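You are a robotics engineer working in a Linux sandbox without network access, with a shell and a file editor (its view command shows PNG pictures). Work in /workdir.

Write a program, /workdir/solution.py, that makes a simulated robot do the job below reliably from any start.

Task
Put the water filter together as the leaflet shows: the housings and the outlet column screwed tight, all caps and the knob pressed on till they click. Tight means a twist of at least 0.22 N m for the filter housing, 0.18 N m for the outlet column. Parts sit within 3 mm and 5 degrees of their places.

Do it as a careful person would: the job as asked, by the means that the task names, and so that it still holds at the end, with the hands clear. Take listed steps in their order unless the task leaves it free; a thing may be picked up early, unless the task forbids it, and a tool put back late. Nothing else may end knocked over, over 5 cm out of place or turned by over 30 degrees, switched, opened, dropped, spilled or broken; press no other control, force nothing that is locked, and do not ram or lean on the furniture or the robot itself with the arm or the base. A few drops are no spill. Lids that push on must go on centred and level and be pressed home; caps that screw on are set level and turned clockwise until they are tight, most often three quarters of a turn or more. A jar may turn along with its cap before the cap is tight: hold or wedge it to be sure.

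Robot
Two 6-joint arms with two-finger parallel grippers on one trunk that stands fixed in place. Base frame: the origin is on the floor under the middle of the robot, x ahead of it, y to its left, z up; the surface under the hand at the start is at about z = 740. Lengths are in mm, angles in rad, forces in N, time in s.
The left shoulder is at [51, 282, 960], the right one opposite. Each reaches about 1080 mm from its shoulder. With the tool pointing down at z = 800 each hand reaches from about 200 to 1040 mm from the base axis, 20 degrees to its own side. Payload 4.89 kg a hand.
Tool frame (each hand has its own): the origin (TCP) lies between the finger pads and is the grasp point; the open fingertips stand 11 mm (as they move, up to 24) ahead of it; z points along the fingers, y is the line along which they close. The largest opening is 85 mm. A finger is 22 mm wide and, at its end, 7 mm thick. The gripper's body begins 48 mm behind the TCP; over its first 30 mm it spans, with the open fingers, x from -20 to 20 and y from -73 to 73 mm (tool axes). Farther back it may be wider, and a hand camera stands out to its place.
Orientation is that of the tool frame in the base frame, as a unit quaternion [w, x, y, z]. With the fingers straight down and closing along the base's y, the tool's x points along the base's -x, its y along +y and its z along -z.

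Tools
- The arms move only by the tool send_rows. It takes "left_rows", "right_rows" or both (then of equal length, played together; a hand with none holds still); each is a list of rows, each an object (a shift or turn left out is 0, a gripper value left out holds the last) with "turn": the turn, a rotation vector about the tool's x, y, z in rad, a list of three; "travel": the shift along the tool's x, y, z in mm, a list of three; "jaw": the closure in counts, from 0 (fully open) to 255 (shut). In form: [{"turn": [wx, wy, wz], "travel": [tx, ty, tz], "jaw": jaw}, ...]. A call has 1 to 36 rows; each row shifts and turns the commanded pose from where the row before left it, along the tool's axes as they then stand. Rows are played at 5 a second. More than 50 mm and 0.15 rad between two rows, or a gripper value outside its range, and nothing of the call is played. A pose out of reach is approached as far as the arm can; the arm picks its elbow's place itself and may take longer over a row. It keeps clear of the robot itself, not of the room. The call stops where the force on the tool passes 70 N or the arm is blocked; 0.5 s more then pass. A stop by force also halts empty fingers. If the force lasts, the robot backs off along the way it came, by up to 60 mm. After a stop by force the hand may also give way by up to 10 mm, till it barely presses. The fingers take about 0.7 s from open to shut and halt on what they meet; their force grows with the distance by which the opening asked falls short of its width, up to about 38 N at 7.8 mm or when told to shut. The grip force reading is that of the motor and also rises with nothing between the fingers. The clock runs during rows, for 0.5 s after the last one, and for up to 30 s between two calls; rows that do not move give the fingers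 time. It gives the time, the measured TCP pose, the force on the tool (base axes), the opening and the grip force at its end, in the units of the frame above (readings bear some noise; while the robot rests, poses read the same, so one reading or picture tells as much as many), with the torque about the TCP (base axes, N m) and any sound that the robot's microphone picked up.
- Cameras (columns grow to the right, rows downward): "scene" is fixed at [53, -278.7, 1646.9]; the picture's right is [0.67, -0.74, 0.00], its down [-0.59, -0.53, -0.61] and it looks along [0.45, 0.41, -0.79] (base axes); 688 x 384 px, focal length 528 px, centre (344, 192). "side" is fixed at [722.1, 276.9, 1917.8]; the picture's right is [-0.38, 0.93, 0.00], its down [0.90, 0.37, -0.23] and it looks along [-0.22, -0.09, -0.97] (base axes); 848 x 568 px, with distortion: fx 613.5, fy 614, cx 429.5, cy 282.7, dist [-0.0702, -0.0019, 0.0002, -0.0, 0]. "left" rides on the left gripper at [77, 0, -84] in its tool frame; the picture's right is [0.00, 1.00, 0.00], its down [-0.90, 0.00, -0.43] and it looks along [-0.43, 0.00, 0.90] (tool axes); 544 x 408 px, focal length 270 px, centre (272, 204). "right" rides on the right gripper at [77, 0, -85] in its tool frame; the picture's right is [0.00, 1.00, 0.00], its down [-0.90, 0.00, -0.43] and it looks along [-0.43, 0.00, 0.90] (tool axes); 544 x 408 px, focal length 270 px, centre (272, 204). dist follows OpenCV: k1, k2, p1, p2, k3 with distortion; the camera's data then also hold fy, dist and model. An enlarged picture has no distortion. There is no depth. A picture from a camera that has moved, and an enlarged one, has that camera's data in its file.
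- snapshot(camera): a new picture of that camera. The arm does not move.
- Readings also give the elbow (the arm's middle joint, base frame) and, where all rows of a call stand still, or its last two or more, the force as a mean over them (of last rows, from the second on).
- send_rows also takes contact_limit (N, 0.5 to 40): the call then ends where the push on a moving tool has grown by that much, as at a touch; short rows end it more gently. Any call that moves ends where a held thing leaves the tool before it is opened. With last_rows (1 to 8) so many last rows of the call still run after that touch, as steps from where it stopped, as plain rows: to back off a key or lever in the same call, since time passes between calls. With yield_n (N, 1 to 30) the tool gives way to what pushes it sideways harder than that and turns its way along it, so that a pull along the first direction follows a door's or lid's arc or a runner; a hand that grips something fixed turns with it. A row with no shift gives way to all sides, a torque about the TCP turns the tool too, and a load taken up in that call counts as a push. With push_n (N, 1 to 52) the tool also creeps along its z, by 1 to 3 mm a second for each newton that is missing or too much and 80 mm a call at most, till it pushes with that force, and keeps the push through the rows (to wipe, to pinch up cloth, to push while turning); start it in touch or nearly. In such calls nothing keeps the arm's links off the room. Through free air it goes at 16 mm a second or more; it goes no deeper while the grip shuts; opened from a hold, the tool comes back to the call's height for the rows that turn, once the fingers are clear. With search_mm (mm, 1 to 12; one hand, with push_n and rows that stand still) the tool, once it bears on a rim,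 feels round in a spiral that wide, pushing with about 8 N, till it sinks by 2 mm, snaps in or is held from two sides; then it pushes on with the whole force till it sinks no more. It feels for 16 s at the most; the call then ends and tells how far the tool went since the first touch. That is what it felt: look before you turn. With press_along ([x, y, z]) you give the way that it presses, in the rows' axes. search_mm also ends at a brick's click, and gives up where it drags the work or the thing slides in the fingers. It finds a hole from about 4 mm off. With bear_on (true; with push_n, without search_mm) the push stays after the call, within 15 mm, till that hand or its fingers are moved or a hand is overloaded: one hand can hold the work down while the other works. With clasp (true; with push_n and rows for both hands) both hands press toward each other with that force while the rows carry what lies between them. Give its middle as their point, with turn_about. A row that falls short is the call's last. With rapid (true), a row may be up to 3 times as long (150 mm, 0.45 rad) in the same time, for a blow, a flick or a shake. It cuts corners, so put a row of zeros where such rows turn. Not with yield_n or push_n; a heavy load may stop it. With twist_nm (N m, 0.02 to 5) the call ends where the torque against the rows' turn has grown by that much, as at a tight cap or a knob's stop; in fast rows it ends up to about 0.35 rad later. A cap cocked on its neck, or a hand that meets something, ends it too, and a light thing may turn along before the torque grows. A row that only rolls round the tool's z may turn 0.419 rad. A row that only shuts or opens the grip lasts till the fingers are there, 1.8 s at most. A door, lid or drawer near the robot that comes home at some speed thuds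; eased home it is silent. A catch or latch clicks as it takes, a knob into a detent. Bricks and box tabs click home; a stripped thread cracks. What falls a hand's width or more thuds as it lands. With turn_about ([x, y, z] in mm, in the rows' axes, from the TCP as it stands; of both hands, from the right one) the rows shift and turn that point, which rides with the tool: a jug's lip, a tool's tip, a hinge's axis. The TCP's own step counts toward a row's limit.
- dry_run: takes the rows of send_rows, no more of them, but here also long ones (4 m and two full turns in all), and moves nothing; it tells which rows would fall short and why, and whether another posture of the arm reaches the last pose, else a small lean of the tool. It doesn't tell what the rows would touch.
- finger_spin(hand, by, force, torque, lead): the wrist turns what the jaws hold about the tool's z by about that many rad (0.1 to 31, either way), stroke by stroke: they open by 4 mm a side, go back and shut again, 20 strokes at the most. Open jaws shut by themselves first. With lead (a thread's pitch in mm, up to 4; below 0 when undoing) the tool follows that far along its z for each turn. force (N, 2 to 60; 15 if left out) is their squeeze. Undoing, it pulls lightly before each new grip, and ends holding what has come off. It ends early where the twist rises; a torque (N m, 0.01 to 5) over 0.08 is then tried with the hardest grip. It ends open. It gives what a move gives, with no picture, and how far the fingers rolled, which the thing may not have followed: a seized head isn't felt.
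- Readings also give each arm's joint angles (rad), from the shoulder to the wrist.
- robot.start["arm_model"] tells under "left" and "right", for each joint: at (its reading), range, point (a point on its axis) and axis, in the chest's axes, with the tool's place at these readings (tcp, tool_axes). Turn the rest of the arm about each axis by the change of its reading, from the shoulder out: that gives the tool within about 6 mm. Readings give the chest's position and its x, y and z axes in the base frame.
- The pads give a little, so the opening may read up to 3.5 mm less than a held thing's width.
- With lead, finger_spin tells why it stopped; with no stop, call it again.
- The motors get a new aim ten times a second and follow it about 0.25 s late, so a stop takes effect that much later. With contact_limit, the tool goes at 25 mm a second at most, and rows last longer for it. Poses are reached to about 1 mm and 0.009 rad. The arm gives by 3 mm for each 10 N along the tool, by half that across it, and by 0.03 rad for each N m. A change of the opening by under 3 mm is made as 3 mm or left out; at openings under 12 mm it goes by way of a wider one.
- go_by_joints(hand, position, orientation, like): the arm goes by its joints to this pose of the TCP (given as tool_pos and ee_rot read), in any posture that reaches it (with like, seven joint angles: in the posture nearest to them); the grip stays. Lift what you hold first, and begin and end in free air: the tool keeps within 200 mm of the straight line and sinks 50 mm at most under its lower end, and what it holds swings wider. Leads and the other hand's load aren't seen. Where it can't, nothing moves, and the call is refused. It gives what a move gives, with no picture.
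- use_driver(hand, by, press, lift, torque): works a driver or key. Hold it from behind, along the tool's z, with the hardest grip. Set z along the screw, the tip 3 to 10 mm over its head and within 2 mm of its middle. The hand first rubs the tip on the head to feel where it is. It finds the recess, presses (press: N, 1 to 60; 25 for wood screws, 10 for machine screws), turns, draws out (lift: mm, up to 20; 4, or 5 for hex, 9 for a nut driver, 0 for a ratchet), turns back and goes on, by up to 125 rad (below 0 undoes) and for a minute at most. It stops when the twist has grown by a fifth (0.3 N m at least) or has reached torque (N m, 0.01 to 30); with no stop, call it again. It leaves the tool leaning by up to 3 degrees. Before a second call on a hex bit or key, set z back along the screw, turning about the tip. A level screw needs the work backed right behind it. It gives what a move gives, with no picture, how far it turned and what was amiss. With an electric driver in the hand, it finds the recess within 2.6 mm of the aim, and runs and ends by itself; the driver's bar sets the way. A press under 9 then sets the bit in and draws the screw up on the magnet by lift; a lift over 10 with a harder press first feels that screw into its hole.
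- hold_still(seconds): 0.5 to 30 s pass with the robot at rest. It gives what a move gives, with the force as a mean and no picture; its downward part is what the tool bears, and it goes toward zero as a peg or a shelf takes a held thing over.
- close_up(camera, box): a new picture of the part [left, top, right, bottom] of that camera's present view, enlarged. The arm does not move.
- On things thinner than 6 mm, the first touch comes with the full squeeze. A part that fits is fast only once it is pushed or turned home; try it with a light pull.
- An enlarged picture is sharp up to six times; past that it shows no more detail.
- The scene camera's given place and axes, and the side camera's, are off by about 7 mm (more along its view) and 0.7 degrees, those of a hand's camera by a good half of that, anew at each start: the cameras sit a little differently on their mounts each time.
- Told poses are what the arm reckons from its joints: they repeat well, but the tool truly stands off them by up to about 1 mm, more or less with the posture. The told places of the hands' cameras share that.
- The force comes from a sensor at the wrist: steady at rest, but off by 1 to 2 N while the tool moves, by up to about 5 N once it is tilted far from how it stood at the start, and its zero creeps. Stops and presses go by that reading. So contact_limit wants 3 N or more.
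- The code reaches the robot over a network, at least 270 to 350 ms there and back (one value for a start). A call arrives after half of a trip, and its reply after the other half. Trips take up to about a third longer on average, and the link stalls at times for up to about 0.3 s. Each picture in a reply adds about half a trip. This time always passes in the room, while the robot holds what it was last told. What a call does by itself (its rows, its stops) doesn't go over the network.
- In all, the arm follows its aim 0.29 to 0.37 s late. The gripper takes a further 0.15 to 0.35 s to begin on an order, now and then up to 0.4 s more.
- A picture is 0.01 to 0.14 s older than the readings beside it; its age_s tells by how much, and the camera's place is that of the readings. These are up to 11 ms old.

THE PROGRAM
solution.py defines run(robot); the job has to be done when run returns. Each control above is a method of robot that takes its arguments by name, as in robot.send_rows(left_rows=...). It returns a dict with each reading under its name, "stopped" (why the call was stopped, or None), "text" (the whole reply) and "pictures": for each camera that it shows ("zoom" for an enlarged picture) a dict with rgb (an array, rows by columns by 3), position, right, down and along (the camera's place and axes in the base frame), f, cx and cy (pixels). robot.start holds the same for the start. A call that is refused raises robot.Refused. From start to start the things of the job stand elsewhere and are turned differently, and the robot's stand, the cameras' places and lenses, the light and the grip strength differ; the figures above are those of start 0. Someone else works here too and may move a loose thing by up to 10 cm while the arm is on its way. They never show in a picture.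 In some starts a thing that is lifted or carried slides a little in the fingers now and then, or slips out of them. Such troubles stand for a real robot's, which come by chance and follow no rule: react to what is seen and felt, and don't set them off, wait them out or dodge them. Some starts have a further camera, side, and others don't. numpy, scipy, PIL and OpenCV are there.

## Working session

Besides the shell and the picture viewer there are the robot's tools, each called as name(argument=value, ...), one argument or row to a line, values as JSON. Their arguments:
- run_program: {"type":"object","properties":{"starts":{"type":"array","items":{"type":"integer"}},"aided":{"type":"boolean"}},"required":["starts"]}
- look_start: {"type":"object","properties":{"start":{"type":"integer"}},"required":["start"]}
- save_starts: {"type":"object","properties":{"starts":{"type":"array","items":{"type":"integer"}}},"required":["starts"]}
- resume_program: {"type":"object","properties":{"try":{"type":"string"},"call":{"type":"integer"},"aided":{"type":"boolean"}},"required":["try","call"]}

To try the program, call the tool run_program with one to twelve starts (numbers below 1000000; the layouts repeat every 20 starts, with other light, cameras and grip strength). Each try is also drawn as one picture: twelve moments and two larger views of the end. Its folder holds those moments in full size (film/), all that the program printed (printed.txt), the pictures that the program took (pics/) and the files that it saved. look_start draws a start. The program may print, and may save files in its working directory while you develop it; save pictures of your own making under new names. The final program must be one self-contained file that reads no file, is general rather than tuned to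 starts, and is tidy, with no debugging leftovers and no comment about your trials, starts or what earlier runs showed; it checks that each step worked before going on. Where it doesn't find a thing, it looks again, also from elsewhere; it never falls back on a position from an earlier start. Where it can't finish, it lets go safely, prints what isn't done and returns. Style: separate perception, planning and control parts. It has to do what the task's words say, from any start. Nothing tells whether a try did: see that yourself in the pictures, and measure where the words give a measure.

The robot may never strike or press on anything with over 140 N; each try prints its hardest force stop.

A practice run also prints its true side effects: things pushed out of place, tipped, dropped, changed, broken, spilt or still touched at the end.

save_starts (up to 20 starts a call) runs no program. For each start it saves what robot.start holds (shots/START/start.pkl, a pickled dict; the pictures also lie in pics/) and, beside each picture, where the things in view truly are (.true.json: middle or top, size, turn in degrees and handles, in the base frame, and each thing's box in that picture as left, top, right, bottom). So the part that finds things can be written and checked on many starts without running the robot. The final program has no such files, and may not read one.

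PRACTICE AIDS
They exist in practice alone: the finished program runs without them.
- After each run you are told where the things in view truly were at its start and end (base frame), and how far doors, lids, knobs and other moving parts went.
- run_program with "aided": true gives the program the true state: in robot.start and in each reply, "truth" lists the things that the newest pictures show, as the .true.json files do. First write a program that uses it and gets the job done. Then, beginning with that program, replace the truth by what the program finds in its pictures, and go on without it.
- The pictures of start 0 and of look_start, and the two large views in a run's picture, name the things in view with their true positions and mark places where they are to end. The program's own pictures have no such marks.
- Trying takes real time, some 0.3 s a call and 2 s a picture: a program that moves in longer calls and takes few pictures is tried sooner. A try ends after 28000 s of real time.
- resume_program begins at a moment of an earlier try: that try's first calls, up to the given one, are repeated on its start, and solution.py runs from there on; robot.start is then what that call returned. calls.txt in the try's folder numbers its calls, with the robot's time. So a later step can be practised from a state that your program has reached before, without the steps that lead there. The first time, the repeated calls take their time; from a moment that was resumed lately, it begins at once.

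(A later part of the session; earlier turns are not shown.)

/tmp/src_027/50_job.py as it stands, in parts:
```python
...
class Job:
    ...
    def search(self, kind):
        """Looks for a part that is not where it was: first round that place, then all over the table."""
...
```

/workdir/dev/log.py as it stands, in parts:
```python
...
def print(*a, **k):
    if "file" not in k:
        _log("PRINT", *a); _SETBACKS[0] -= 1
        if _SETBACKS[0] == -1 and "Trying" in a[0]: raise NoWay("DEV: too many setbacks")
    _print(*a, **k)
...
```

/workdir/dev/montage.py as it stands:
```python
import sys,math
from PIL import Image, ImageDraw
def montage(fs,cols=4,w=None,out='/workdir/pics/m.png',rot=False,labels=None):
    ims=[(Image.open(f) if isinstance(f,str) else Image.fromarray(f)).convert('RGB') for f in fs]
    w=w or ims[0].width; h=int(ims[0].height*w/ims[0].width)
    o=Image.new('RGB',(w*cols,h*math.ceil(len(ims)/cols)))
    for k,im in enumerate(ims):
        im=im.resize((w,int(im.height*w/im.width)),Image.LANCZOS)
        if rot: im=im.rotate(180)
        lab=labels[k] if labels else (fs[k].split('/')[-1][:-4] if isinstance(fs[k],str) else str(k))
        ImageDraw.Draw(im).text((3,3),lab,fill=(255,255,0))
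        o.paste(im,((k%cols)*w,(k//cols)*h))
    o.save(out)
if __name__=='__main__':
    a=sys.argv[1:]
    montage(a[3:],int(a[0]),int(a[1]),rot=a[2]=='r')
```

```bash
cd /workdir && cat > dev/seal_stat.py <<'EOF'
import re,glob,sys
for d in sorted(sum((glob.glob(f'runs/{r}_start*') for r in sys.argv[1:]),[])):
    try: L=open(d+'/log.txt').read().split('\n'); A=open(d+'/all.txt').read().split('\n')
    except Exception: continue
    calls={int(re.match(r'c(\d+)',a).group(1)):a for a in A if a.startswith('c')}
    cur=False; out=[]
    for l in L:
        m=re.match(r'c(\d+) t\d+ (.*)',l)
        if not m: continue
        c,t=int(m.group(1)),m.group(2)
        if t.startswith('===='): cur='seal' in t; out.append('|') if cur else None; continue
        if re.match(r'[a-z][a-z ]+ -?\d+\.\d (left|right)',t): cur=t.startswith('seal')
        if not cur: continue
        t=t.strip()
        if t.startswith('take True'):
            a=calls.get(c-2,''); z=re.search(r' at \[[^\]]*, ([\d.]+)\]',a); out.append('T%s'%(z.group(1) if z else '?'))
        elif 'missed the seal' in t:
            a=calls.get(c-3,''); z=re.search(r' at \[[^\]]*, ([\d.]+)\]',a); out.append('M%s'%(z.group(1)[1:] if z else '?'))
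        elif t.startswith('held'): out.append('h'+re.search(r'd \[([^\]]*)\]',t).group(1).split()[2])
        elif t.startswith('seated'): out.append('s%s/%s'%(re.search(r'd \[([^\]]*)\]',t).group(1).split()[2],re.search(r'sup ([\d.]+)',t).group(1)[1:]))
        elif t.startswith('press'): out.append('P'+t.split()[1])
        elif 'left the tool' in t: out.append('LEFT')
        elif 'DROPPED' in t: out.append('DROP')
        elif t.startswith('insert False'): out.append('iF')
    print(d[5:].replace('start',''),' '.join(out)[:330])
EOF
python3 dev/seal_stat.py 023 024 025 027; grep -n -m1 "hardest press" runs/02[3-7]_start*/all.txt | cut -c1-330
```

```text
023_0 | T781.8 h0.09 P0.1 | T782.4 h0.14 P0.2 | T782.2 h0.29 P0.1
023_2 | T782.2 h-0.13 P-0.1 | T782.2 h2.27 LEFT LEFT P-0.3 | T781.7 h-0.63 P0.2
023_3 | M84.1 M84.3 T784.2 h-3.08 iF h-0.13 h-0.1 M84.7 T783.9 h-3.91 iF h-2.14
023_4 
024_1 | T781.4 h0.08 LEFT LEFT P-0.2 | T781.2 h-0.55 LEFT LEFT P-0.1 | T780.8 h-0.55 LEFT P-0.3
024_10 | T782.3 h0.17 LEFT LEFT P0.4 | T781.5 h-0.58 LEFT LEFT P-0.0 | T781.3 h-1.1 LEFT LEFT P-0.1
024_3 | T781.2 h-0.57 LEFT LEFT P0.4 | T782.2 h-0.05 LEFT LEFT LEFT LEFT LEFT LEFT LEFT LEFT
024_4 | T782.0 h0.94 P0.2 | T781.8 h-0.47 P-0.0 | T781.4 h-0.64 P-0.1
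024_5 | T781.5 h-0.21 LEFT LEFT P0.0 | T780.8 h-0.45 LEFT LEFT LEFT LEFT LEFT LEFT P-0.3 | T782.0 h-1.3 LEFT LEFT
024_6 | T781.6 h-0.63 P-0.3 | T782.3 h-0.3 LEFT LEFT LEFT LEFT LEFT LEFT LEFT LEFT P-0.5 | T781.4 h-0.58 P-0.2
024_7 | T782.6 h-0.2 LEFT LEFT P0.2 | LEFT LEFT
024_8 | T781.8 h-1.63 LEFT LEFT LEFT LEFT LEFT LEFT LEFT LEFT LEFT LEFT
024_9 | T782.4 h-0.41 LEFT LEFT P0.1 | T781.6 h-0.45 LEFT LEFT P0.3 | T781.9 h-0.39 LEFT LEFT LEFT LEFT
025_11 
025_12 | T781.3 h-0.5 s0.32/.69 | T781.7 h-0.64 s0./.68 | T780.4 h-0.41 h-0.53 T766.3 h-0.73 s-0.07/.76
025_13 | T782.1 h-0.26 s0.06/.79 | T782.6 h0.17 s-0.13/.76 | T781.9 h0.01 s-0.15/.81
025_14 | T782.4 h-0.72 s0.71/.86 | T782.0 h-0.92 s0.94/.78 | T782.3 h-0.68 s0.9/.85
025_15 | T781.6 h-0.42 s-0.09/.74 | T782.1 h-0.32 s-0.11/.86 | T780.8 h-1.32 s-0.06/.77
025_16 | T782.1 h-0.57 s0.01/.80 | T781.8 h-0.27 s-0.23/.72 | T780.9 h-0.77 s-0.07/.72
025_17 | T781.5 h-0.52 s0.32/.76 | T781.4 h-3.07 iF h-3.26 h-3.22 T781.5 h-0.55 s0.19/.75 | T766.2 h-0.27 h0.17 T766.7 h-0.54 h-0.85 T766.8 h-0.11 h-1.26 T766.5 h-0.32 h-0.25 T766.3 h0.05 h-0.07 T767.0 h-1.04 s-0.05/.87 P-0.2
025_18 
025_19 | T782.3 h-0.18 s-0.07/.73 | T781.8 h-0.41 s0.2/.77 | T782.1 h-0.61 s-0.11/.80
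025_7 | T781.6 h-0.14 h-0.26 M83.8 M83.8 T782.7 h-0.62 s0.22/.74 | T766.2 h-0.45 s0.29/.72 | T781.6 h-0.02 T765.7 h-0.77 s0.17/.79
027_0 | T782.0 h-1.38 s-0.26/.71 | T781.8 DROP T782.6 h-0.71 s0.11/.73 | T777.1 DROP T780.0 h0.06 T766.8 h0.08 s0.15/.79
027_1 | T782.1 h0.04 s0.46/.78 | T781.4 DROP T780.7 h-1.09 s0.21/.72 | T774.9 DROP T773.8 h-0.01 s-0.03/.69
027_10 | DROP T782.3 h0.19 s6.95/.72 P-0.5 | T782.8 h1.27 s10.52/.86 P-0.4 | T781.1 DROP M20.7 M20.2 M20.4 M20.4 M20.5 M19.6 M20.0 M20.9 M19.7 M19.9 M20.9 |
027_2 | M82.5 M83.0 M82.8 M81.7 M82.6 M81.7 M81.8 M81.9 M81.7 M82.1 | | M81.8 M81.6 M82.4 M81.2 M81.5 M81.2 M81.5 T780.8 DROP M81.3 M81.0 M80.9 M80.9 | | M80.7 M80.9 M80.2 M80.7 M80.1 M80.1 M79.3 M79.7 M80.0 M79.7 M79.7 M79.6 |
027_3 | T782.0 DROP T782.0 h-0.6 s12.27/.55 P-0.3 | T781.4 h-0.76 s7.64/.62 P3.4 s7.67/.91 P0.1 | M99.8 M00.3 M06.7 M02.9 M04.7 M05.6 M04.6 M04.1 M03.4 M03.2 M04.1 M03.6 |
027_4 | DROP T781.8 h-0.66 s10.66/.94 P-0.4 | DROP T782.4 h0.37 s-0.05/.69 | T782.6 h-0.63 LEFT s12.94/.38 P-5.3 M20.9 M20.6 M19.9 M19.8 M19.8 M18.5 M20.0 M20.0 M19.3 M19.7 |
027_5 | M83.0 M83.1 M83.4 M82.7 M82.8 M82.7 M83.1 M83.7 M83.2 M83.2 M83.4 | | M83.1 M83.5 M83.5 M83.3 M83.4 M83.5 M83.4 M83.3 M83.5 M83.2 M83.3 M83.7 | | M83.3 M83.6 M82.5 M83.9 M83.1 M83.4 M83.4 M83.5 M83.3 M83.5 M83.7 M83.4 |
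027_6 | T782.2 h1.31 s-0.06/.66 | DROP T782.1 h-0.36 s-0.07/.68 | T782.0 DROP |
027_8 | T780.6 h0.77 s0.13/.75 | T781.4 h-0.78 s0.26/.78 | T782.5 DROP T781.9 h-0.08 s-0.05/.71
027_9 | DROP T781.7 h-0.58 s7.77/.87 P-0.3 | T782.4 DROP T782.1 h0.01 s-0.01/.81 | T774.7 h-0.21 s-0.21/.72
runs/027_start4/all.txt:43:c79 t155.1 real 233 send_rows left 6 {'contact_limit': 5.0} aim [383.68 184.74 759.94] at [382.9, 184.0, 785.2] F [1.3, 1.1, 1.0] T [-0.15, 0.25, -0.16] open 19.6 33.2 {'stopped': 'stopped in row 4 (left hand): the arm was blocked (forearm on something outside); the commanded pose is now the measured o
```

```bash
cd /workdir && grep -n "calibrated" runs/027_start*/log.txt | cut -c1-170; sed -n '/==== STEP 3 /,/==== STEP 1[0-9] /p' runs/027_start2/log.txt | cut -c1-170 | grep -v TRUE | tail -12; awk -F'[c ]' '$2>=268 && $2<=280' runs/027_start2/all.txt | cut -c1-200
```

```text
runs/027_start0/log.txt:1:c32 t52 calibrated [6, 3, 1, 1, 1, 1] [2.81 1.67 1.44] [-0.21 -0.99  0.17] [601.71 200.46 740.  ] -93.13
runs/027_start0/log.txt:2:c48 t80 calibrated [6, 3, 1, 1, 1, 1] [ 1.61 -0.81 -1.14] [ 0.46 -0.43  0.22] [601.09 200.59 740.  ] -92.49
runs/027_start1/log.txt:1:c32 t50 calibrated [6, 3, 1, 1, 1, 1] [-1.57  1.13 -5.62] [ 0.05  0.14 -0.3 ] [581.68 199.04 740.  ] -86.30
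runs/027_start1/log.txt:2:c48 t78 calibrated [6, 3, 1, 1, 1, 1] [ 0.59  0.05 -4.01] [-0.36  0.05  0.3 ] [581.13 200.15 740.  ] -86.30
runs/027_start10/log.txt:1:c32 t48 calibrated [6, 3, 1, 1, 1, 1] [-4.34 -3.03 -4.43] [ 0.03 -0.24 -0.03] [527.28 248.59 740.  ] -98.61
runs/027_start10/log.txt:2:c48 t76 calibrated [6, 3, 1, 1, 1, 1] [-0.64  2.03  3.14] [0.06 0.26 0.31] [526.16 249.04 740.  ] -98.50
runs/027_start2/log.txt:1:c32 t46 calibrated [6, 3, 1, 1, 1, 1] [-5.5   2.35 -7.74] [ 0.11 -0.47  0.39] [613.29 152.41 740.  ] 81.18
runs/027_start2/log.txt:2:c48 t73 calibrated [6, 3, 1, 1, 1, 1] [2.79 4.32 2.26] [-0.16  0.33  0.01] [612.85 153.35 740.  ] 81.45
runs/027_start3/log.txt:1:c32 t52 calibrated [6, 3, 1, 1, 1, 1] [-1.86  1.5  -3.72] [-0.21  0.03 -0.38] [599.83 159.45 740.  ] -82.40
runs/027_start3/log.txt:2:c48 t81 calibrated [6, 3, 1, 1, 1, 1] [ 2.97 -1.44  1.43] [ 0.06  0.31 -0.09] [600.8  158.53 740.  ] -82.65
runs/027_start4/log.txt:1:c32 t46 calibrated [6, 3, 1, 1, 1, 1] [-3.23  1.72 -0.55] [-0.01  0.2   0.16] [491.84 196.07 740.  ] -89.36
runs/027_start4/log.txt:2:c48 t75 calibrated [6, 3, 1, 1, 1, 1] [-0.23  4.24 -2.06] [-0.07 -0.28  0.26] [491.83 195.85 740.  ] -89.43
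runs/027_start5/log.txt:1:c32 t48 calibrated [6, 3, 1, 1, 1, 1] [ 3.68 -4.2   0.19] [-0.43 -0.38  0.21] [517.53  56.8  740.  ] -94.48
runs/027_start5/log.txt:2:c48 t74 calibrated [6, 3, 1, 1, 1, 1] [-3.52  0.28 -3.99] [-0.34 -0.06  0.22] [517.23  57.17 740.  ] -94.50
runs/027_start6/log.txt:1:c32 t51 calibrated [6, 3, 1, 1, 1, 1] [-0.51 -3.33 -1.61] [-0.31 -0.62  0.23] [515.84 244.99 740.  ] -89.93
runs/027_start6/log.txt:2:c48 t84 calibrated [6, 3, 1, 1, 1, 1] [-1.98  0.64 -0.89] [ 0.52  0.31 -0.33] [515.11 244.59 740.  ] -89.97
runs/027_start8/log.txt:1:c32 t48 calibrated [6, 3, 1, 1, 1, 1] [ 1.79  1.74 -5.1 ] [ 0.23  0.27 -0.02] [552.88 139.55 740.  ] -91.46
runs/027_start8/log.txt:2:c48 t75 calibrated [6, 3, 1, 1, 1, 1] [-1.94 -3.5  -0.18] [-0.1  -0.06  0.14] [552.94 139.24 740.  ] -91.52
runs/027_start9/log.txt:1:c32 t49 calibrated [6, 3, 1, 1, 1, 1] [2.05 1.34 5.48] [-0.37 -0.35  0.24] [598.91 265.21 740.  ] -88.72
runs/027_start9/log.txt:2:c48 t78 calibrated [6, 3, 1, 1, 1, 1] [-1.97  2.35 -1.97] [-0.27  0.39 -0.39] [597.54 265.69 740.  ] -88.39
c348 t637 PRINT Trying again: the fingers missed the seal.
c348 t637 seal 72.0 left  [510. 289. 780.] -75/-0 20.4 -> [624. 250. 798.] 0/0 cost 1.4 real 824
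c350 t639    sight v044 [484.92 282.04 753.26] d [ 0.44  0.21 -0.08] dyaw 0.0 sup 0.63 scale 0.997
c355 t649 PRINT Trying again: the fingers missed the seal.
c355 t649 seal 72.0 left  [508. 295. 779.] -60/-0 20.4 -> [624. 250. 798.] 0/0 cost 1.3 real 837
c357 t652    sight v045 [485.64 281.99 753.15] d [ 0.72 -0.05 -0.11] dyaw 0.0 sup 0.64 scale 0.995
c362 t661 PRINT Trying again: the fingers missed the seal.
c362 t661 seal 72.0 left  [508. 295. 779.] -60/-0 20.4 -> [624. 250. 798.] 0/0 cost 1.3 real 851
c363 t661    sight v046 [485.63 281.85 753.04] d [-0.01 -0.14 -0.1 ] dyaw 0.0 sup 0.65 scale 0.995
c371 t675 PRINT Trying again: the fingers missed the seal.
c371 t675 ==== FAILED the seal could not be fitted
c371 t675 ==== STEP 16 outlet washer real 864 cpu 81 rss 441
c269 t505.4 real 682 send_rows left 1 {} aim [506.35 288.66 828.76] at [506.8, 288.4, 829.4] F [0.3, 0.5, -0.4] T [-0.09, 0.05, 0.0] open 20.0 0.0 {}
c270 t508.4 real 685 send_rows left 10 {'contact_limit': 10.0} aim [506.35 288.66 780.76] at [506.8, 289.1, 780.9] F [-0.6, 0.6, 0.2] T [-0.09, -0.08, 0.0] open 20.0 0.0 {}
c271 t509.9 real 687 send_rows left 1 {} aim [506.35 288.66 780.76] at [506.8, 289.1, 780.9] F [-0.3, 0.3, 0.1] T [-0.06, -0.03, 0.0] open 0.0 26.3 {}
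c272 t511.7 real 688 send_rows left 1 {} aim [506.35 288.66 780.76] at [506.8, 289.1, 780.9] F [-0.4, 0.2, 0.2] T [-0.04, -0.04, 0.0] open 20.0 0.1 {}
c273 t513.3 real 690 send_rows left 3 {} aim [506.35 288.66 828.76] at [506.7, 289.1, 828.9] F [-1.4, 0.0, 0.1] T [0.0, -0.18, -0.01] open 20.0 0.1 {}
c275 t516.1 real 694 send_rows left 1 {} aim [505.91 287.69 828.7 ] at [506.2, 288.4, 829.1] F [-0.3, 0.8, 0.1] T [-0.13, -0.03, -0.01] open 20.0 0.0 {}
c276 t519.1 real 697 send_rows left 10 {'contact_limit': 10.0} aim [505.91 287.69 780.7 ] at [506.3, 288.3, 780.9] F [-0.4, 0.6, 0.8] T [-0.1, -0.05, 0.01] open 20.0 0.0 {}
c277 t520.2 real 699 send_rows left 1 {} aim [505.63 287.26 780.57] at [505.9, 287.5, 780.9] F [0.0, 0.6, 0.3] T [-0.11, 0.01, 0.0] open 20.0 0.1 {}
c278 t521.8 real 700 send_rows left 1 {} aim [505.63 287.26 780.57] at [506.0, 287.7, 780.8] F [-0.2, 0.6, 0.1] T [-0.1, -0.02, 0.01] open 0.0 26.2 {}
c279 t523.6 real 702 send_rows left 1 {} aim [505.63 287.26 780.57] at [506.0, 287.7, 780.8] F [-0.3, 0.8, 0.3] T [-0.14, -0.03, 0.0] open 20.0 0.0 {}
c280 t525.1 real 704 send_rows left 3 {} aim [505.63 287.26 828.57] at [505.8, 287.7, 828.8] F [-0.4, -0.1, -0.6] T [-0.01, -0.04, -0.02] open 20.0 0.0 {}
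```

```bash
cd /workdir && sed -n '/==== STEP 1 /,/==== STEP 2 /p' runs/027_start2/log.txt | cut -c1-170 | head -24;  awk -F'[c ]' '$2>=62 && $2<=92' runs/027_start2/all.txt | cut -c1-200 | tail -22; ls runs/027_start2 | grep seal | head -8; python3 dev/montage.py 3 500 n runs/027_start5/v008*.jpg runs/027_start5/v009*.jpg $(ls runs/027_start2/v0*part_seal.jpg | head -4)
```

```text
c94 t204 ==== STEP 1 seal real 293 cpu 29 rss 441
c94 t204 seal -100.0 right  [452. 283. 782.] 45/0 20.4 -> [585.  77. 798.] 30/0 cost 1.5 real 294
c96 t208    sight v008 [471.4  264.07 756.26] d [ 0.45 -0.55  0.01] dyaw -0.0 sup 0.94 scale 1.000
c102 t219 PRINT Trying again: the fingers missed the seal.
c102 t219 seal -100.0 right  [453. 283. 782.] 45/0 20.4 -> [585.  77. 798.] 30/0 cost 1.5 real 317
c104 t221    TRUE housing seal (477.0, 269.0, 758.0) 0 yaw -82.0
c104 t221    TRUE housing seal (471.0, 176.0, 758.0) 0 yaw -91.0
c104 t221    TRUE housing seal (469.0, 88.0, 758.0) 0 yaw -91.0
c104 t221    TRUE outlet washer (467.0, 22.0, 758.0) 0 yaw -91.0
c104 t221    sight v009 [477.43 268.42 756.31] d [6.03 4.35 0.04] dyaw -0.0 sup 0.92 scale 1.002
c104 t221    take False 20.0 0.1
c104 t221 seal -100.0 right  [459. 287. 782.] 45/0 20.4 -> [585.  77. 798.] 30/0 cost 1.5 real 322
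c106 t224    sight v010 [477.37 268.4  756.36] d [-0.06 -0.02  0.06] dyaw -0.0 sup 0.92 scale 1.003
c112 t234 PRINT Trying again: the fingers missed the seal.
c112 t234 seal -100.0 right  [459. 287. 783.] 45/0 20.4 -> [585.  77. 798.] 30/0 cost 1.5 real 342
c114 t237    TRUE housing seal (482.0, 279.0, 755.0) 9 yaw -57.0
c114 t237    TRUE housing seal (471.0, 177.0, 758.0) 0 yaw -91.0
c114 t237    TRUE housing seal (469.0, 89.0, 758.0) 0 yaw -92.0
c114 t237    sight v011 [481.68 279.71 756.49] d [ 4.31 11.31  0.13] dyaw 0.0 sup 0.40 scale 1.006
c114 t237    take False 20.0 0.0
c114 t237 seal -100.0 right  [463. 298. 783.] 45/0 20.4 -> [585.  77. 798.] 30/0 cost 1.5 real 348
c116 t240    sight v012 [481.45 279.25 756.33] d [-0.23 -0.46 -0.16] dyaw 0.0 sup 0.48 scale 0.993
c122 t251 PRINT Trying again: the fingers missed the seal.
c122 t251 seal -100.0 right  [463. 298. 783.] 45/0 20.4 -> [585.  77. 798.] 30/0 cost 1.5 real 363
c65 t138.1 real 187 send_rows left 17 {} aim [ 743.2  -110.67  919.48] at [742.7, -111.6, 920.1] F [0.2, 0.7, 0.1] T [-0.11, 0.03, 0.01] open 85.1 0.0 {}
c67 t145.2 real 196 send_rows left 27 {} aim [786.51 -85.67 919.48] at [786.0, -86.9, 920.6] F [0.1, 0.6, 0.2] T [-0.09, 0.01, 0.0] open 85.1 0.0 {}
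c69 t151.9 real 204 send_rows left 26 {} aim [761.51 -42.37 969.48] at [761.1, -43.6, 970.0] F [-0.6, 0.7, 0.2] T [-0.12, -0.1, 0.01] open 85.1 0.1 {}
c71 t159.4 real 217 send_rows left 16 {} aim [ 330.   463.4 1100. ] at [329.4, 462.5, 1099.9] F [-0.5, 0.1, 0.9] T [0.0, -0.06, -0.01] open 85.1 0.0 {}
c72 t165.2 real 224 send_rows right 22 {} aim [786.43 -87.62 815.5 ] at [786.3, -88.3, 815.8] F [-0.1, 0.5, -0.3] T [-0.07, -0.03, 0.0] open 40.0 0.2 {}
c74 t166.9 real 226 send_rows right 1 {} aim [786.4  -88.15 815.59] at [786.2, -88.2, 815.6] F [-0.1, 0.3, -0.5] T [-0.04, -0.03, 0.0] open 40.0 0.0 {}
c75 t169.9 real 229 send_rows right 10 {'contact_limit': 10.0} aim [786.4  -88.15 767.59] at [786.6, -89.0, 767.4] F [-0.1, 0.4, -0.2] T [-0.05, -0.02, -0.02] open 40.0 0.2 {}
c76 t171.7 real 232 send_rows right 1 {} aim [786.4  -88.15 767.59] at [786.5, -89.0, 767.4] F [0.2, 0.1, -0.3] T [-0.01, 0.02, 0.0] open 20.0 31.8 {}
c77 t173.3 real 235 send_rows right 3 {} aim [786.4  -88.15 815.59] at [786.1, -89.2, 815.4] F [0.1, 0.4, -0.8] T [-0.05, -0.01, -0.01] open 20.0 32.1 {}
c78 t178.1 real 244 send_rows right 17 {} aim [586.33  -6.44 838.13] at [585.5, -8.3, 837.1] F [0.3, 0.2, 0.0] T [-0.05, 0.04, 0.01] open 20.0 32.1 {}
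c81 t180.6 real 250 send_rows right 1 {} aim [587.07  -7.39 838.13] at [586.3, -9.0, 837.3] F [-0.1, 0.0, -0.3] T [-0.01, -0.04, 0.0] open 20.0 31.9 {}
c82 t182.6 real 254 send_rows right 5 {'contact_limit': 8.0} aim [587.07  -7.39 814.82] at [586.2, -8.9, 813.7] F [-0.2, 0.0, -0.4] T [-0.02, -0.04, 0.01] open 20.0 32.3 {}
c83 t183.7 real 256 send_rows right 1 {} aim [587.81  -5.79 815.93] at [587.5, -7.3, 814.5] F [-0.6, -0.2, -0.4] T [0.01, -0.09, -0.01] open 20.0 31.8 {}
c84 t184.9 real 258 send_rows right 1 {} aim [587.41  -5.74 816.15] at [587.5, -7.3, 814.6] F [-0.4, -0.1, -0.6] T [-0.01, -0.07, -0.01] open 20.0 32.0 {}
c85 t186.1 real 260 send_rows right 1 {} aim [586.98  -5.71 816.3 ] at [586.8, -6.8, 815.6] F [-0.4, 0.3, -0.3] T [-0.04, -0.07, -0.02] open 20.0 31.5 {}
c86 t187.2 real 261 send_rows right 1 {} aim [587.03  -6.03 815.75] at [586.3, -7.8, 814.8] F [-0.7, 0.5, -0.2] T [-0.1, -0.11, -0.03] open 20.0 32.2 {}
c87 t188.4 real 263 send_rows right 1 {} aim [587.45  -5.68 815.75] at [587.0, -6.9, 814.7] F [-0.7, 0.5, 0.0] T [-0.11, -0.1, -0.02] open 20.0 31.8 {}
c88 t190.4 real 267 send_rows right 5 {'contact_limit': 7.0} aim [587.45  -5.68 800.87] at [587.1, -6.8, 800.4] F [-0.5, 0.1, 0.3] T [0.0, -0.11, 0.0] open 20.0 31.9 {}
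c89 t193.8 real 276 send_rows right 12 {'push_n': 36.0} aim [587.45  -5.68 800.87] at [587.6, -7.0, 797.7] F [-6.7, -2.7, 36.0] T [-0.13, -0.05, 0.03] open 20.0 31.8 {'heard': 'snap'}
c90 t196.0 real 280 send_rows right 1 {} aim [587.6  -7.  797.7] at [587.6, -7.0, 797.6] F [-0.6, 0.1, -0.1] T [-0.02, -0.1, 0.03] open 30.8 0.1 {}
c91 t197.6 real 283 send_rows right 3 {} aim [587.6  -7.  845.7] at [587.4, -7.5, 829.6] F [-0.3, -0.1, -0.3] T [0.0, -0.05, 0.0] open 30.8 0.0 {}
c92 t199.7 real 285 send_rows right 2 {} aim [589.52  -5.21 844.1 ] at [589.6, -5.5, 843.7] F [0.4, -0.3, -0.5] T [0.02, 0.04, 0.0] open 0.0 25.8 {}
v008_part_seal.jpg
v009_part_seal.jpg
v010_part_seal.jpg
v011_part_seal.jpg
v012_part_seal.jpg
v013_part_seal.jpg
v014_part_seal.jpg
v015_part_seal.jpg
```

View /workdir/pics/m.png

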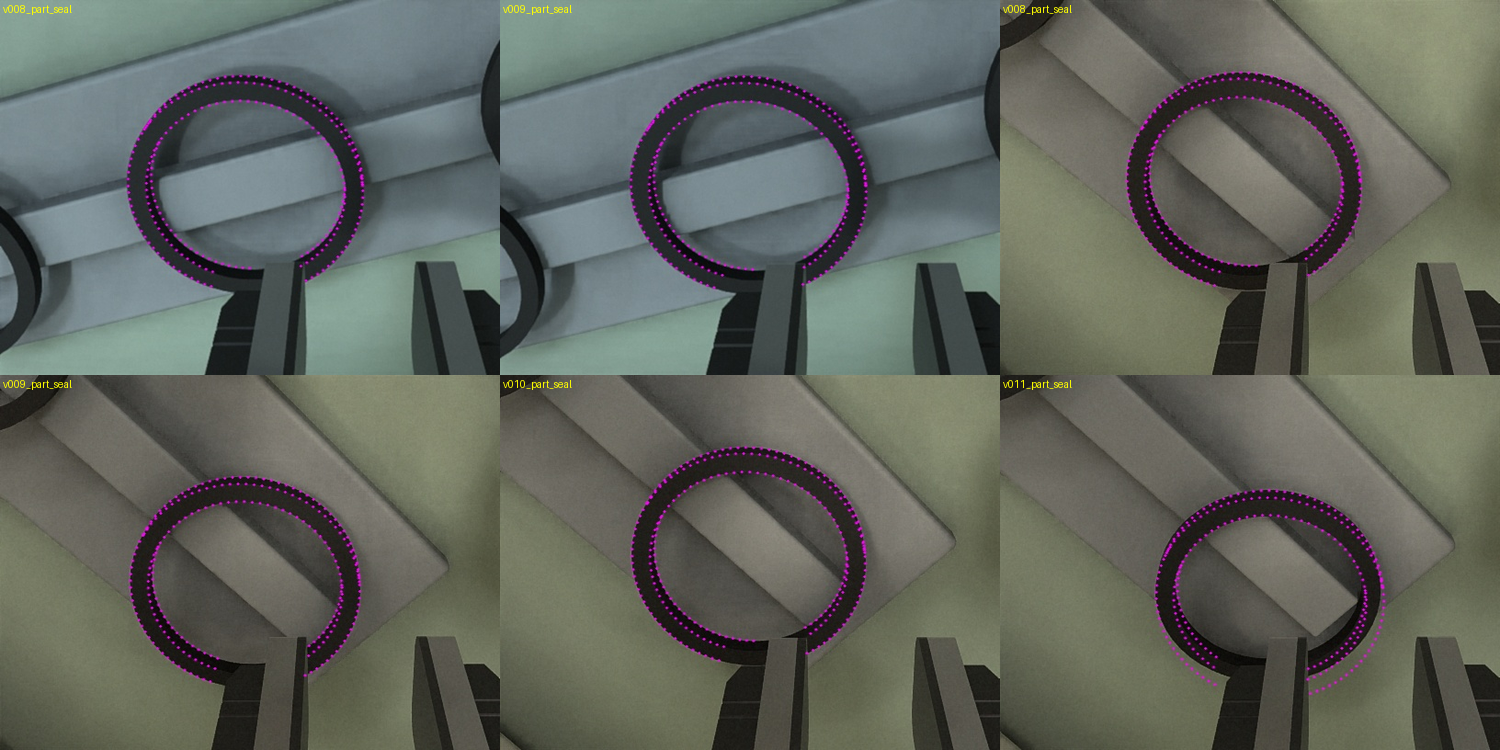

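```bash
cd /workdir && show(){ grep -E "^c($2) " runs/027_start$1/log.txt | cut -c1-150 | grep -v "send_rows"; grep -E "^c($2) " runs/027_start$1/all.txt | sed -e 's/real [0-9]* send_rows//' | cut -c1-175; }; grep -n "seated\|==== STEP [1-4] " runs/027_start10/log.txt runs/027_start3/log.txt | cut -c1-150 | head -16; 
```

```text
runs/027_start10/log.txt:31:c91 t180 ==== STEP 1 seal real 259 cpu 25 rss 429
runs/027_start10/log.txt:47:c129 t251    seated v015 d [0.28 0.35 6.95] turn [  15.49    6.73 -170.19] sup 0.72 scale 0.999
runs/027_start10/log.txt:52:c135 t264 ==== STEP 2 seal real 380 cpu 37 rss 429
runs/027_start10/log.txt:61:c154 t292    seated v019 d [-0.04  0.32 10.52] turn [ -15.44   16.03 -170.25] sup 0.86 scale 1.001
runs/027_start10/log.txt:66:c162 t306 ==== STEP 3 seal real 443 cpu 39 rss 429
runs/027_start10/log.txt:118:c264 t506 ==== STEP 4 riser pipe real 717 cpu 76 rss 429
runs/027_start10/log.txt:136:c307 t592    seated v042 d [-0.42  0.05  0.05] turn [-0.   -0.04 -0.  ] sup 0.77 scale 1.003
runs/027_start10/log.txt:146:c324 t622    seated v046 d [-0.48  0.03  0.19] turn [ 0.   -0.06 -0.  ] sup 0.83 scale 1.005
runs/027_start10/log.txt:163:c364 t711    seated v054 d [-0.08  0.24  0.15] turn [-0.03 -0.09 -0.  ] sup 0.59 scale 1.001
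runs/027_start10/log.txt:173:c381 t744    seated v058 d [ 0.06 -0.64 -0.21] turn [ 0.03 -0.12 -0.  ] sup 0.68 scale 0.998
runs/027_start10/log.txt:289:c633 t1376    seated v097 d [-0.07 -0.36 -0.02] turn [-0.01 -0.49  0.  ] sup 0.95 scale 1.000
runs/027_start10/log.txt:354:c779 t1826    seated v127 d [ 0.44 -0.15  0.39] turn [-0.44 -1.06  0.23] sup 0.54 scale 1.001
runs/027_start3/log.txt:33:c90 t178 ==== STEP 1 seal real 264 cpu 24 rss 424
runs/027_start3/log.txt:50:c132 t257    seated v015 d [ 0.43 -2.02 12.27] turn [-10.17   1.56 172.47] sup 0.55 scale 0.996
runs/027_start3/log.txt:55:c138 t271 ==== STEP 2 seal real 397 cpu 35 rss 424
runs/027_start3/log.txt:64:c155 t298    seated v019 d [-0.43 -0.46  7.64] turn [ -3.36  16.9  171.59] sup 0.62 scale 1.000
```

```bash
cd /workdir && show(){ grep -E "^c($2) " runs/027_start$1/log.txt | cut -c1-150 | grep -v "send_rows"; grep -E "^c($2) " runs/027_start$1/all.txt | sed -e 's/real [0-9]* send_rows//' | cut -c1-175; }; show 10 '14[1-9]|15[0-4]'; echo; show 3 '14[3-9]|15[0-5]'; grep -E "^c(8[0-9]) " runs/025_start12/all.txt | sed -e 's/real [0-9]* send_rows//' | cut -c1-175 | head -9
```

```text
c142 t277    take True 6.3 39.6
c144 t279    held  v017 d [-7.11  1.34  1.27] turn [ -1.6  -25.49   1.84] sup 0.51 scale 1.002
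c145 t279    guide v018 d [-0.2   0.16 -0.13] alone [0. 0. 0.] sup 0.57 scale 0.997
c150 t287    insert True foot 48.9 rest 47.0
c154 t292    TRUE housing seal (529.0, 262.0, 785.0) 15 yaw -81.0
c154 t292    seated v019 d [-0.04  0.32 10.52] turn [ -15.44   16.03 -170.25] sup 0.86 scale 1.001
c141 t275.2  left 1 {} aim [365.44 330.51 782.75] at [365.0, 332.5, 782.7] F [0.2, 0.0, -0.1] T [-0.01, 0.03, 0.02] open 6.3 39.2 {}
c142 t276.7  left 3 {} aim [365.44 330.51 830.75] at [364.3, 331.5, 830.6] F [-0.1, 0.2, -1.1] T [-0.01, -0.03, -0.01] open 6.3 39.6 {}
c143 t278.6  left 4 {} aim [527.94 289.25 845.91] at [527.2, 289.9, 845.8] F [-0.9, 0.1, -0.5] T [-0.04, -0.12, 0.01] open 4.4 36.0 {}
c146 t281.7  left 4 {} aim [533.39 288.66 845.91] at [533.0, 289.5, 846.3] F [-1.1, 0.9, -0.9] T [-0.12, -0.1, 0.07] open 4.1 36.0 {}
c147 t283.6  left 5 {'contact_limit': 8.0} aim [533.39 288.66 821.76] at [532.6, 289.6, 821.9] F [-0.7, 0.8, 0.2] T [-0.13, -0.13, 0.07] open 4.1 35.9 {}
c148 t284.7  left 1 {} aim [533.98 287.99 821.66] at [533.7, 289.5, 821.7] F [-1.1, 0.8, -0.6] T [-0.11, -0.12, 0.05] open 4.1 35.4 {}
c149 t285.8  left 1 {} aim [533.84 287.4  821.7 ] at [533.4, 288.4, 821.7] F [-0.8, 0.7, -0.8] T [-0.09, -0.06, 0.04] open 4.1 35.4 {}
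c150 t287.3  left 3 {'contact_limit': 7.0} aim [533.84 287.4  816.56] at [533.5, 288.6, 817.0] F [-1.1, 0.8, -0.3] T [-0.07, -0.15, 0.06] open 4.1 35.5 {}
c151 t288.8  left 1 {} aim [533.84 287.4  816.56] at [533.4, 288.3, 816.3] F [-0.8, 0.9, -0.1] T [-0.09, -0.1, 0.06] open 14.1 0.0 {}
c152 t290.4  left 3 {} aim [533.84 287.4  864.56] at [533.0, 288.4, 864.8] F [-0.8, 0.6, -1.1] T [-0.06, -0.03, 0.03] open 14.1 0.2 {}
c153 t292.1  left 4 {} aim [527.74 289.41 861.91] at [527.7, 289.8, 862.4] F [0.0, 0.5, -0.2] T [-0.08, -0.01, 0.0] open 35.9 0.1 {}

c145 t284    take True 6.5 23.1
c147 t287    held  v017 d [-0.05  0.03 -0.76] turn [ 0.58  0.5  -0.53] sup 0.88 scale 1.006
c148 t287    guide v018 d [-0.07  0.   -0.02] alone [0. 0. 0.] sup 0.71 scale 1.000
c151 t293    insert True foot 48.7 rest 47.0
c155 t298    TRUE housing seal (598.0, 173.0, 783.0) 11 yaw -112.0
c155 t298    seated v019 d [-0.43 -0.46  7.64] turn [ -3.36  16.9  171.59] sup 0.62 scale 1.000
c143 t281.2  left 1 {} aim [415.66 362.8  782.99] at [415.2, 361.9, 781.4] F [0.0, -0.2, 0.6] T [0.02, -0.01, 0.01] open 19.9 0.0 {}
c144 t283.0  left 1 {} aim [415.66 362.8  782.99] at [415.3, 361.9, 781.4] F [0.1, 0.1, 0.5] T [-0.03, 0.0, 0.01] open 6.5 23.7 {}
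c145 t284.5  left 3 {} aim [415.66 362.8  830.99] at [415.0, 362.0, 830.0] F [1.5, 1.0, -0.8] T [-0.14, 0.2, 0.01] open 6.5 23.1 {}
c146 t286.8  left 6 {} aim [605.84 197.82 844.99] at [605.8, 198.0, 844.8] F [0.3, -0.1, 0.0] T [0.01, 0.02, 0.01] open 6.5 22.7 {}
c149 t289.5  left 1 {} aim [605.43 197.62 844.99] at [605.6, 198.0, 844.9] F [0.8, 0.4, 0.2] T [-0.08, 0.09, 0.0] open 6.8 23.6 {}
c150 t291.6  left 6 {'contact_limit': 8.0} aim [605.43 197.62 819.42] at [605.5, 197.9, 818.9] F [0.7, 0.1, 0.6] T [-0.03, 0.11, 0.01] open 6.8 22.9 {}
c151 t293.3  left 3 {'contact_limit': 7.0} aim [605.43 197.62 814.74] at [605.7, 197.9, 814.0] F [1.1, 0.2, -0.1] T [-0.03, 0.15, 0.0] open 6.8 23.6 {}
c152 t294.8  left 1 {} aim [605.43 197.62 814.74] at [605.7, 197.9, 814.0] F [1.1, 0.3, 0.0] T [-0.04, 0.16, 0.0] open 13.9 0.1 {}
c153 t296.3  left 3 {} aim [605.43 197.62 862.74] at [604.8, 197.9, 862.3] F [0.9, 0.4, 0.3] T [-0.07, 0.11, -0.01] open 13.9 0.0 {}
c154 t298.1  left 1 {} aim [605.77 197.83 860.99] at [605.0, 198.6, 860.4] F [1.1, 0.4, 1.1] T [-0.05, 0.15, 0.0] open 36.0 0.1 {}
c80 t151.8  left 6 {'contact_limit': 8.0} aim [599.97 404.77 817.96] at [600.4, 404.6, 817.6] F [0.9, -0.7, 0.6] T [0.11, 0.1, -0.01] open 6.5 37.1 {}
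c81 t152.9  left 1 {} aim [599.65 404.84 818.25] at [600.4, 404.6, 817.6] F [0.9, -0.8, 0.6] T [0.13, 0.11, 0.0] open 6.5 37.2 {}
c82 t154.0  left 1 {} aim [599.34 404.92 818.54] at [599.6, 405.4, 818.8] F [0.4, -0.7, 0.7] T [0.13, 0.03, -0.01] open 6.5 37.2 {}
c83 t155.1  left 1 {} aim [599.58 404.43 817.99] at [599.5, 403.9, 817.7] F [0.4, -0.2, 0.6] T [0.05, 0.04, 0.0] open 6.5 36.9 {}
c84 t156.2  left 1 {} aim [599.9  404.99 818.21] at [600.6, 404.5, 817.7] F [0.5, -0.5, 0.6] T [0.08, 0.06, -0.01] open 6.5 36.8 {}
c85 t157.4  left 1 {} aim [599.45 405.13 818.43] at [599.5, 405.4, 817.6] F [0.9, -0.3, 0.5] T [0.06, 0.1, 0.01] open 6.5 37.5 {}
c86 t159.1  left 3 {'contact_limit': 7.0} aim [599.45 405.13 809.43] at [599.6, 405.2, 813.5] F [0.8, -0.3, 0.8] T [0.06, 0.06, 0.0] open 6.5 37.3 {'stopped': 'touch'}
c87 t160.6  left 1 {} aim [599.6 405.2 813.5] at [599.6, 405.2, 813.6] F [0.5, -0.5, 0.7] T [0.08, 0.04, 0.0] open 13.9 0.0 {}
c88 t162.1  left 3 {} aim [599.6 405.2 861.5] at [599.5, 405.2, 861.2] F [0.1, -0.1, -0.3] T [0.02, -0.01, 0.0] open 13.9 0.1 {}
```

```bash
cd /workdir && sed -n '/def insert/,/def foot/p' /tmp/src_025/50_job.py; grep -E "^c(10[89]|11[0-9]|12[0-2]) " runs/025_start12/log.txt | cut -c1-220;  grep -E "^c(11[4-9]) " runs/025_start12/all.txt | sed -e 's/real [0-9]* send_rows//' | cut -c1-200; sed -n '/==== STEP 2 /,/==== STEP 3 /p' runs/025_start17/log.txt | cut -c1-200 | head -24
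```

```text
    def insert(self, arm, step, base):
        """Brings the held part onto its guide and down as far as it goes lightly; tells whether it went on."""
        hold, seat = arm.load[1], seat_pose(base, step, step.entry + 4)
        rotation = seat.R @ hold.R.T if step.kind is SPOUT else turn_onto(arm.aim.R @ hold.axis, UP) @ arm.aim.R
        start = Pose(seat.p - rotation @ hold.p, rotation)
        arm.move(Pose(at_height(start.p, arm.aim.p[2]), rotation))
        if not arm.lower(arm.aim.p[2] - start.p[2], 8.0, 5.0):
            arm.settle(start, 0.35, hold.p)
            arm.lower(step.entry + 4 - step.rest + 3)
        depth = min((step.entry - step.rest) / 2, 6.0)
        if step.kind is SEAL:
            return abs(self.foot(arm) - step.rest) < 3.5
        if step.entry - depth < self.foot(arm) < step.entry + 2.5 and not step.kind.is_ring:
            arm.push(10.0, 1.0, search_mm=3)
        elif step.fixing == "slide" and self.foot(arm) > step.seat + 2:
            arm.push(14.0, 1.0 + (self.foot(arm) - step.seat) / 14)
        return self.foot(arm) < (step.seat + 8 if step.fixing == "slide" else step.entry - depth)

    @staticmethod
    def foot(arm):
c108 t191    seated v011 d [-0.28  0.67  0.  ] turn [-0.11  0.01  0.  ] sup 0.68 scale 1.003
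c108 t191 ==== STEP 3 seal real 335 cpu 28 rss 424
c108 t191 seal 72.0 left  [411. 187. 781.] -15/0 20.4 -> [588. 235. 798.] 0/0 cost 1.9 real 336
c110 t196    sight v012 [404.13 161.93 755.4 ] d [ 0.2  -0.01  0.2 ] dyaw -0.0 sup 0.95 scale 1.008
c114 t203    take True 6.5 37.3
c114 t203 PRINT Trying again: the seal does not go on.
c115 t203    held  v013 d [ 0.45  0.59 -0.41] turn [0.76 0.73 0.26] sup 0.93 scale 1.004
c117 t206    held  v014 d [ 0.38  0.62 -0.53] turn [0.85 0.86 0.01] sup 0.91 scale 1.006
c120 t213       send_rows {'contact_limit': 5.0} {'stopped': 'touch'} [482.7, 31.9, 764.8] F [0.8, -1.1, 1.0] open 6.5
c122 t216 seal 72.0 left  [484.  33. 766.] -30/0 20.4 -> [588. 235. 798.] 0/0 cost 1.8 real 377
c114 t203.4  left 3 {} aim [410.91 187.24 829.59] at [410.7, 187.4, 828.3] F [0.6, -0.4, -0.3] T [0.07, 0.06, 0.0] open 6.5 37.3 {}
c116 t206.1  left 4 {} aim [482.43  32.02 812.93] at [481.8, 32.0, 811.5] F [-0.3, -0.4, 0.5] T [0.06, -0.06, 0.0] open 6.5 37.2 {}
c118 t208.1  left 1 {} aim [482.29  32.03 812.84] at [482.4, 31.6, 811.2] F [-0.1, -0.5, 0.3] T [0.07, -0.04, 0.01] open 6.5 37.5 {}
c119 t210.6  left 8 {'contact_limit': 8.0} aim [482.29  32.03 774.84] at [482.0, 32.2, 774.0] F [0.7, -0.9, 0.8] T [0.14, 0.08, 0.0] open 6.5 37.5 {}
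c87 t156 ==== STEP 2 seal real 261 cpu 24 rss 432
c87 t156 seal -14.0 left  [302. 284. 781.] 0/0 20.4 -> [471. 208. 798.] -15/0 cost 2.0 real 262
c89 t161    sight v008 [301.6  257.86 755.15] d [-0.27  0.03  0.26] dyaw 0.0 sup 0.95 scale 1.011
c93 t169    take True 6.5 33.5
c95 t172    held  v009 d [ 0.24  1.48 -3.07] turn [ 1.1   8.38 -1.29] sup 0.84 scale 1.003
c96 t172    guide v010 d [-0.21 -0.03  0.  ] alone [0. 0. 0.] sup 0.70 scale 1.000
c104 t185       send_rows {'contact_limit': 7.0} {'stopped': 'touch'} [467.6, 206.6, 814.8] F [0.0, 0.2, 1.1] open 6.5
c104 t185    insert False foot 51.2 rest 47.0
c105 t186 PRINT Trying again: the seal does not go on.
c106 t186    held  v011 d [ 0.1   1.03 -3.26] turn [ 1.14  8.45 -1.29] sup 0.89 scale 1.002
c108 t194    held  v012 d [ 0.71  0.23 -3.22] turn [ 1.16  8.48 -0.99] sup 0.88 scale 1.001
c111 t200       send_rows {'contact_limit': 5.0} {'stopped': 'touch'} [298.0, 369.8, 765.8] F [0.3, 0.4, 0.0] open 6.5
c113 t204 seal -14.0 left  [323. 104. 781.] -30/0 20.4 -> [471. 208. 798.] -15/0 cost 2.0 real 343
c115 t213    sight v013 [309.11  81.7  755.14] d [-0.37  0.1   0.27] dyaw 0.0 sup 0.97 scale 1.011
c119 t221    take True 6.5 33.1
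c121 t223    held  v014 d [-0.48  1.6  -0.55] turn [ 0.52 -4.48  3.07] sup 0.92 scale 1.012
c122 t223    guide v015 d [-0.1   0.01 -0.02] alone [0. 0. 0.] sup 0.70 scale 0.999
c128 t233       send_rows {'contact_limit': 7.0} {'stopped': 'touch'} [472.4, 205.5, 814.2] F [0.0, -0.1, 1.5] open 6.5
c128 t233    insert True foot 48.1 rest 47.0
c132 t238    seated v016 d [-0.36  0.    0.19] turn [-0.14 -0.11 -0.  ] sup 0.75 scale 1.004
c132 t238 ==== STEP 3 seal real 397 cpu 32 rss 432
```

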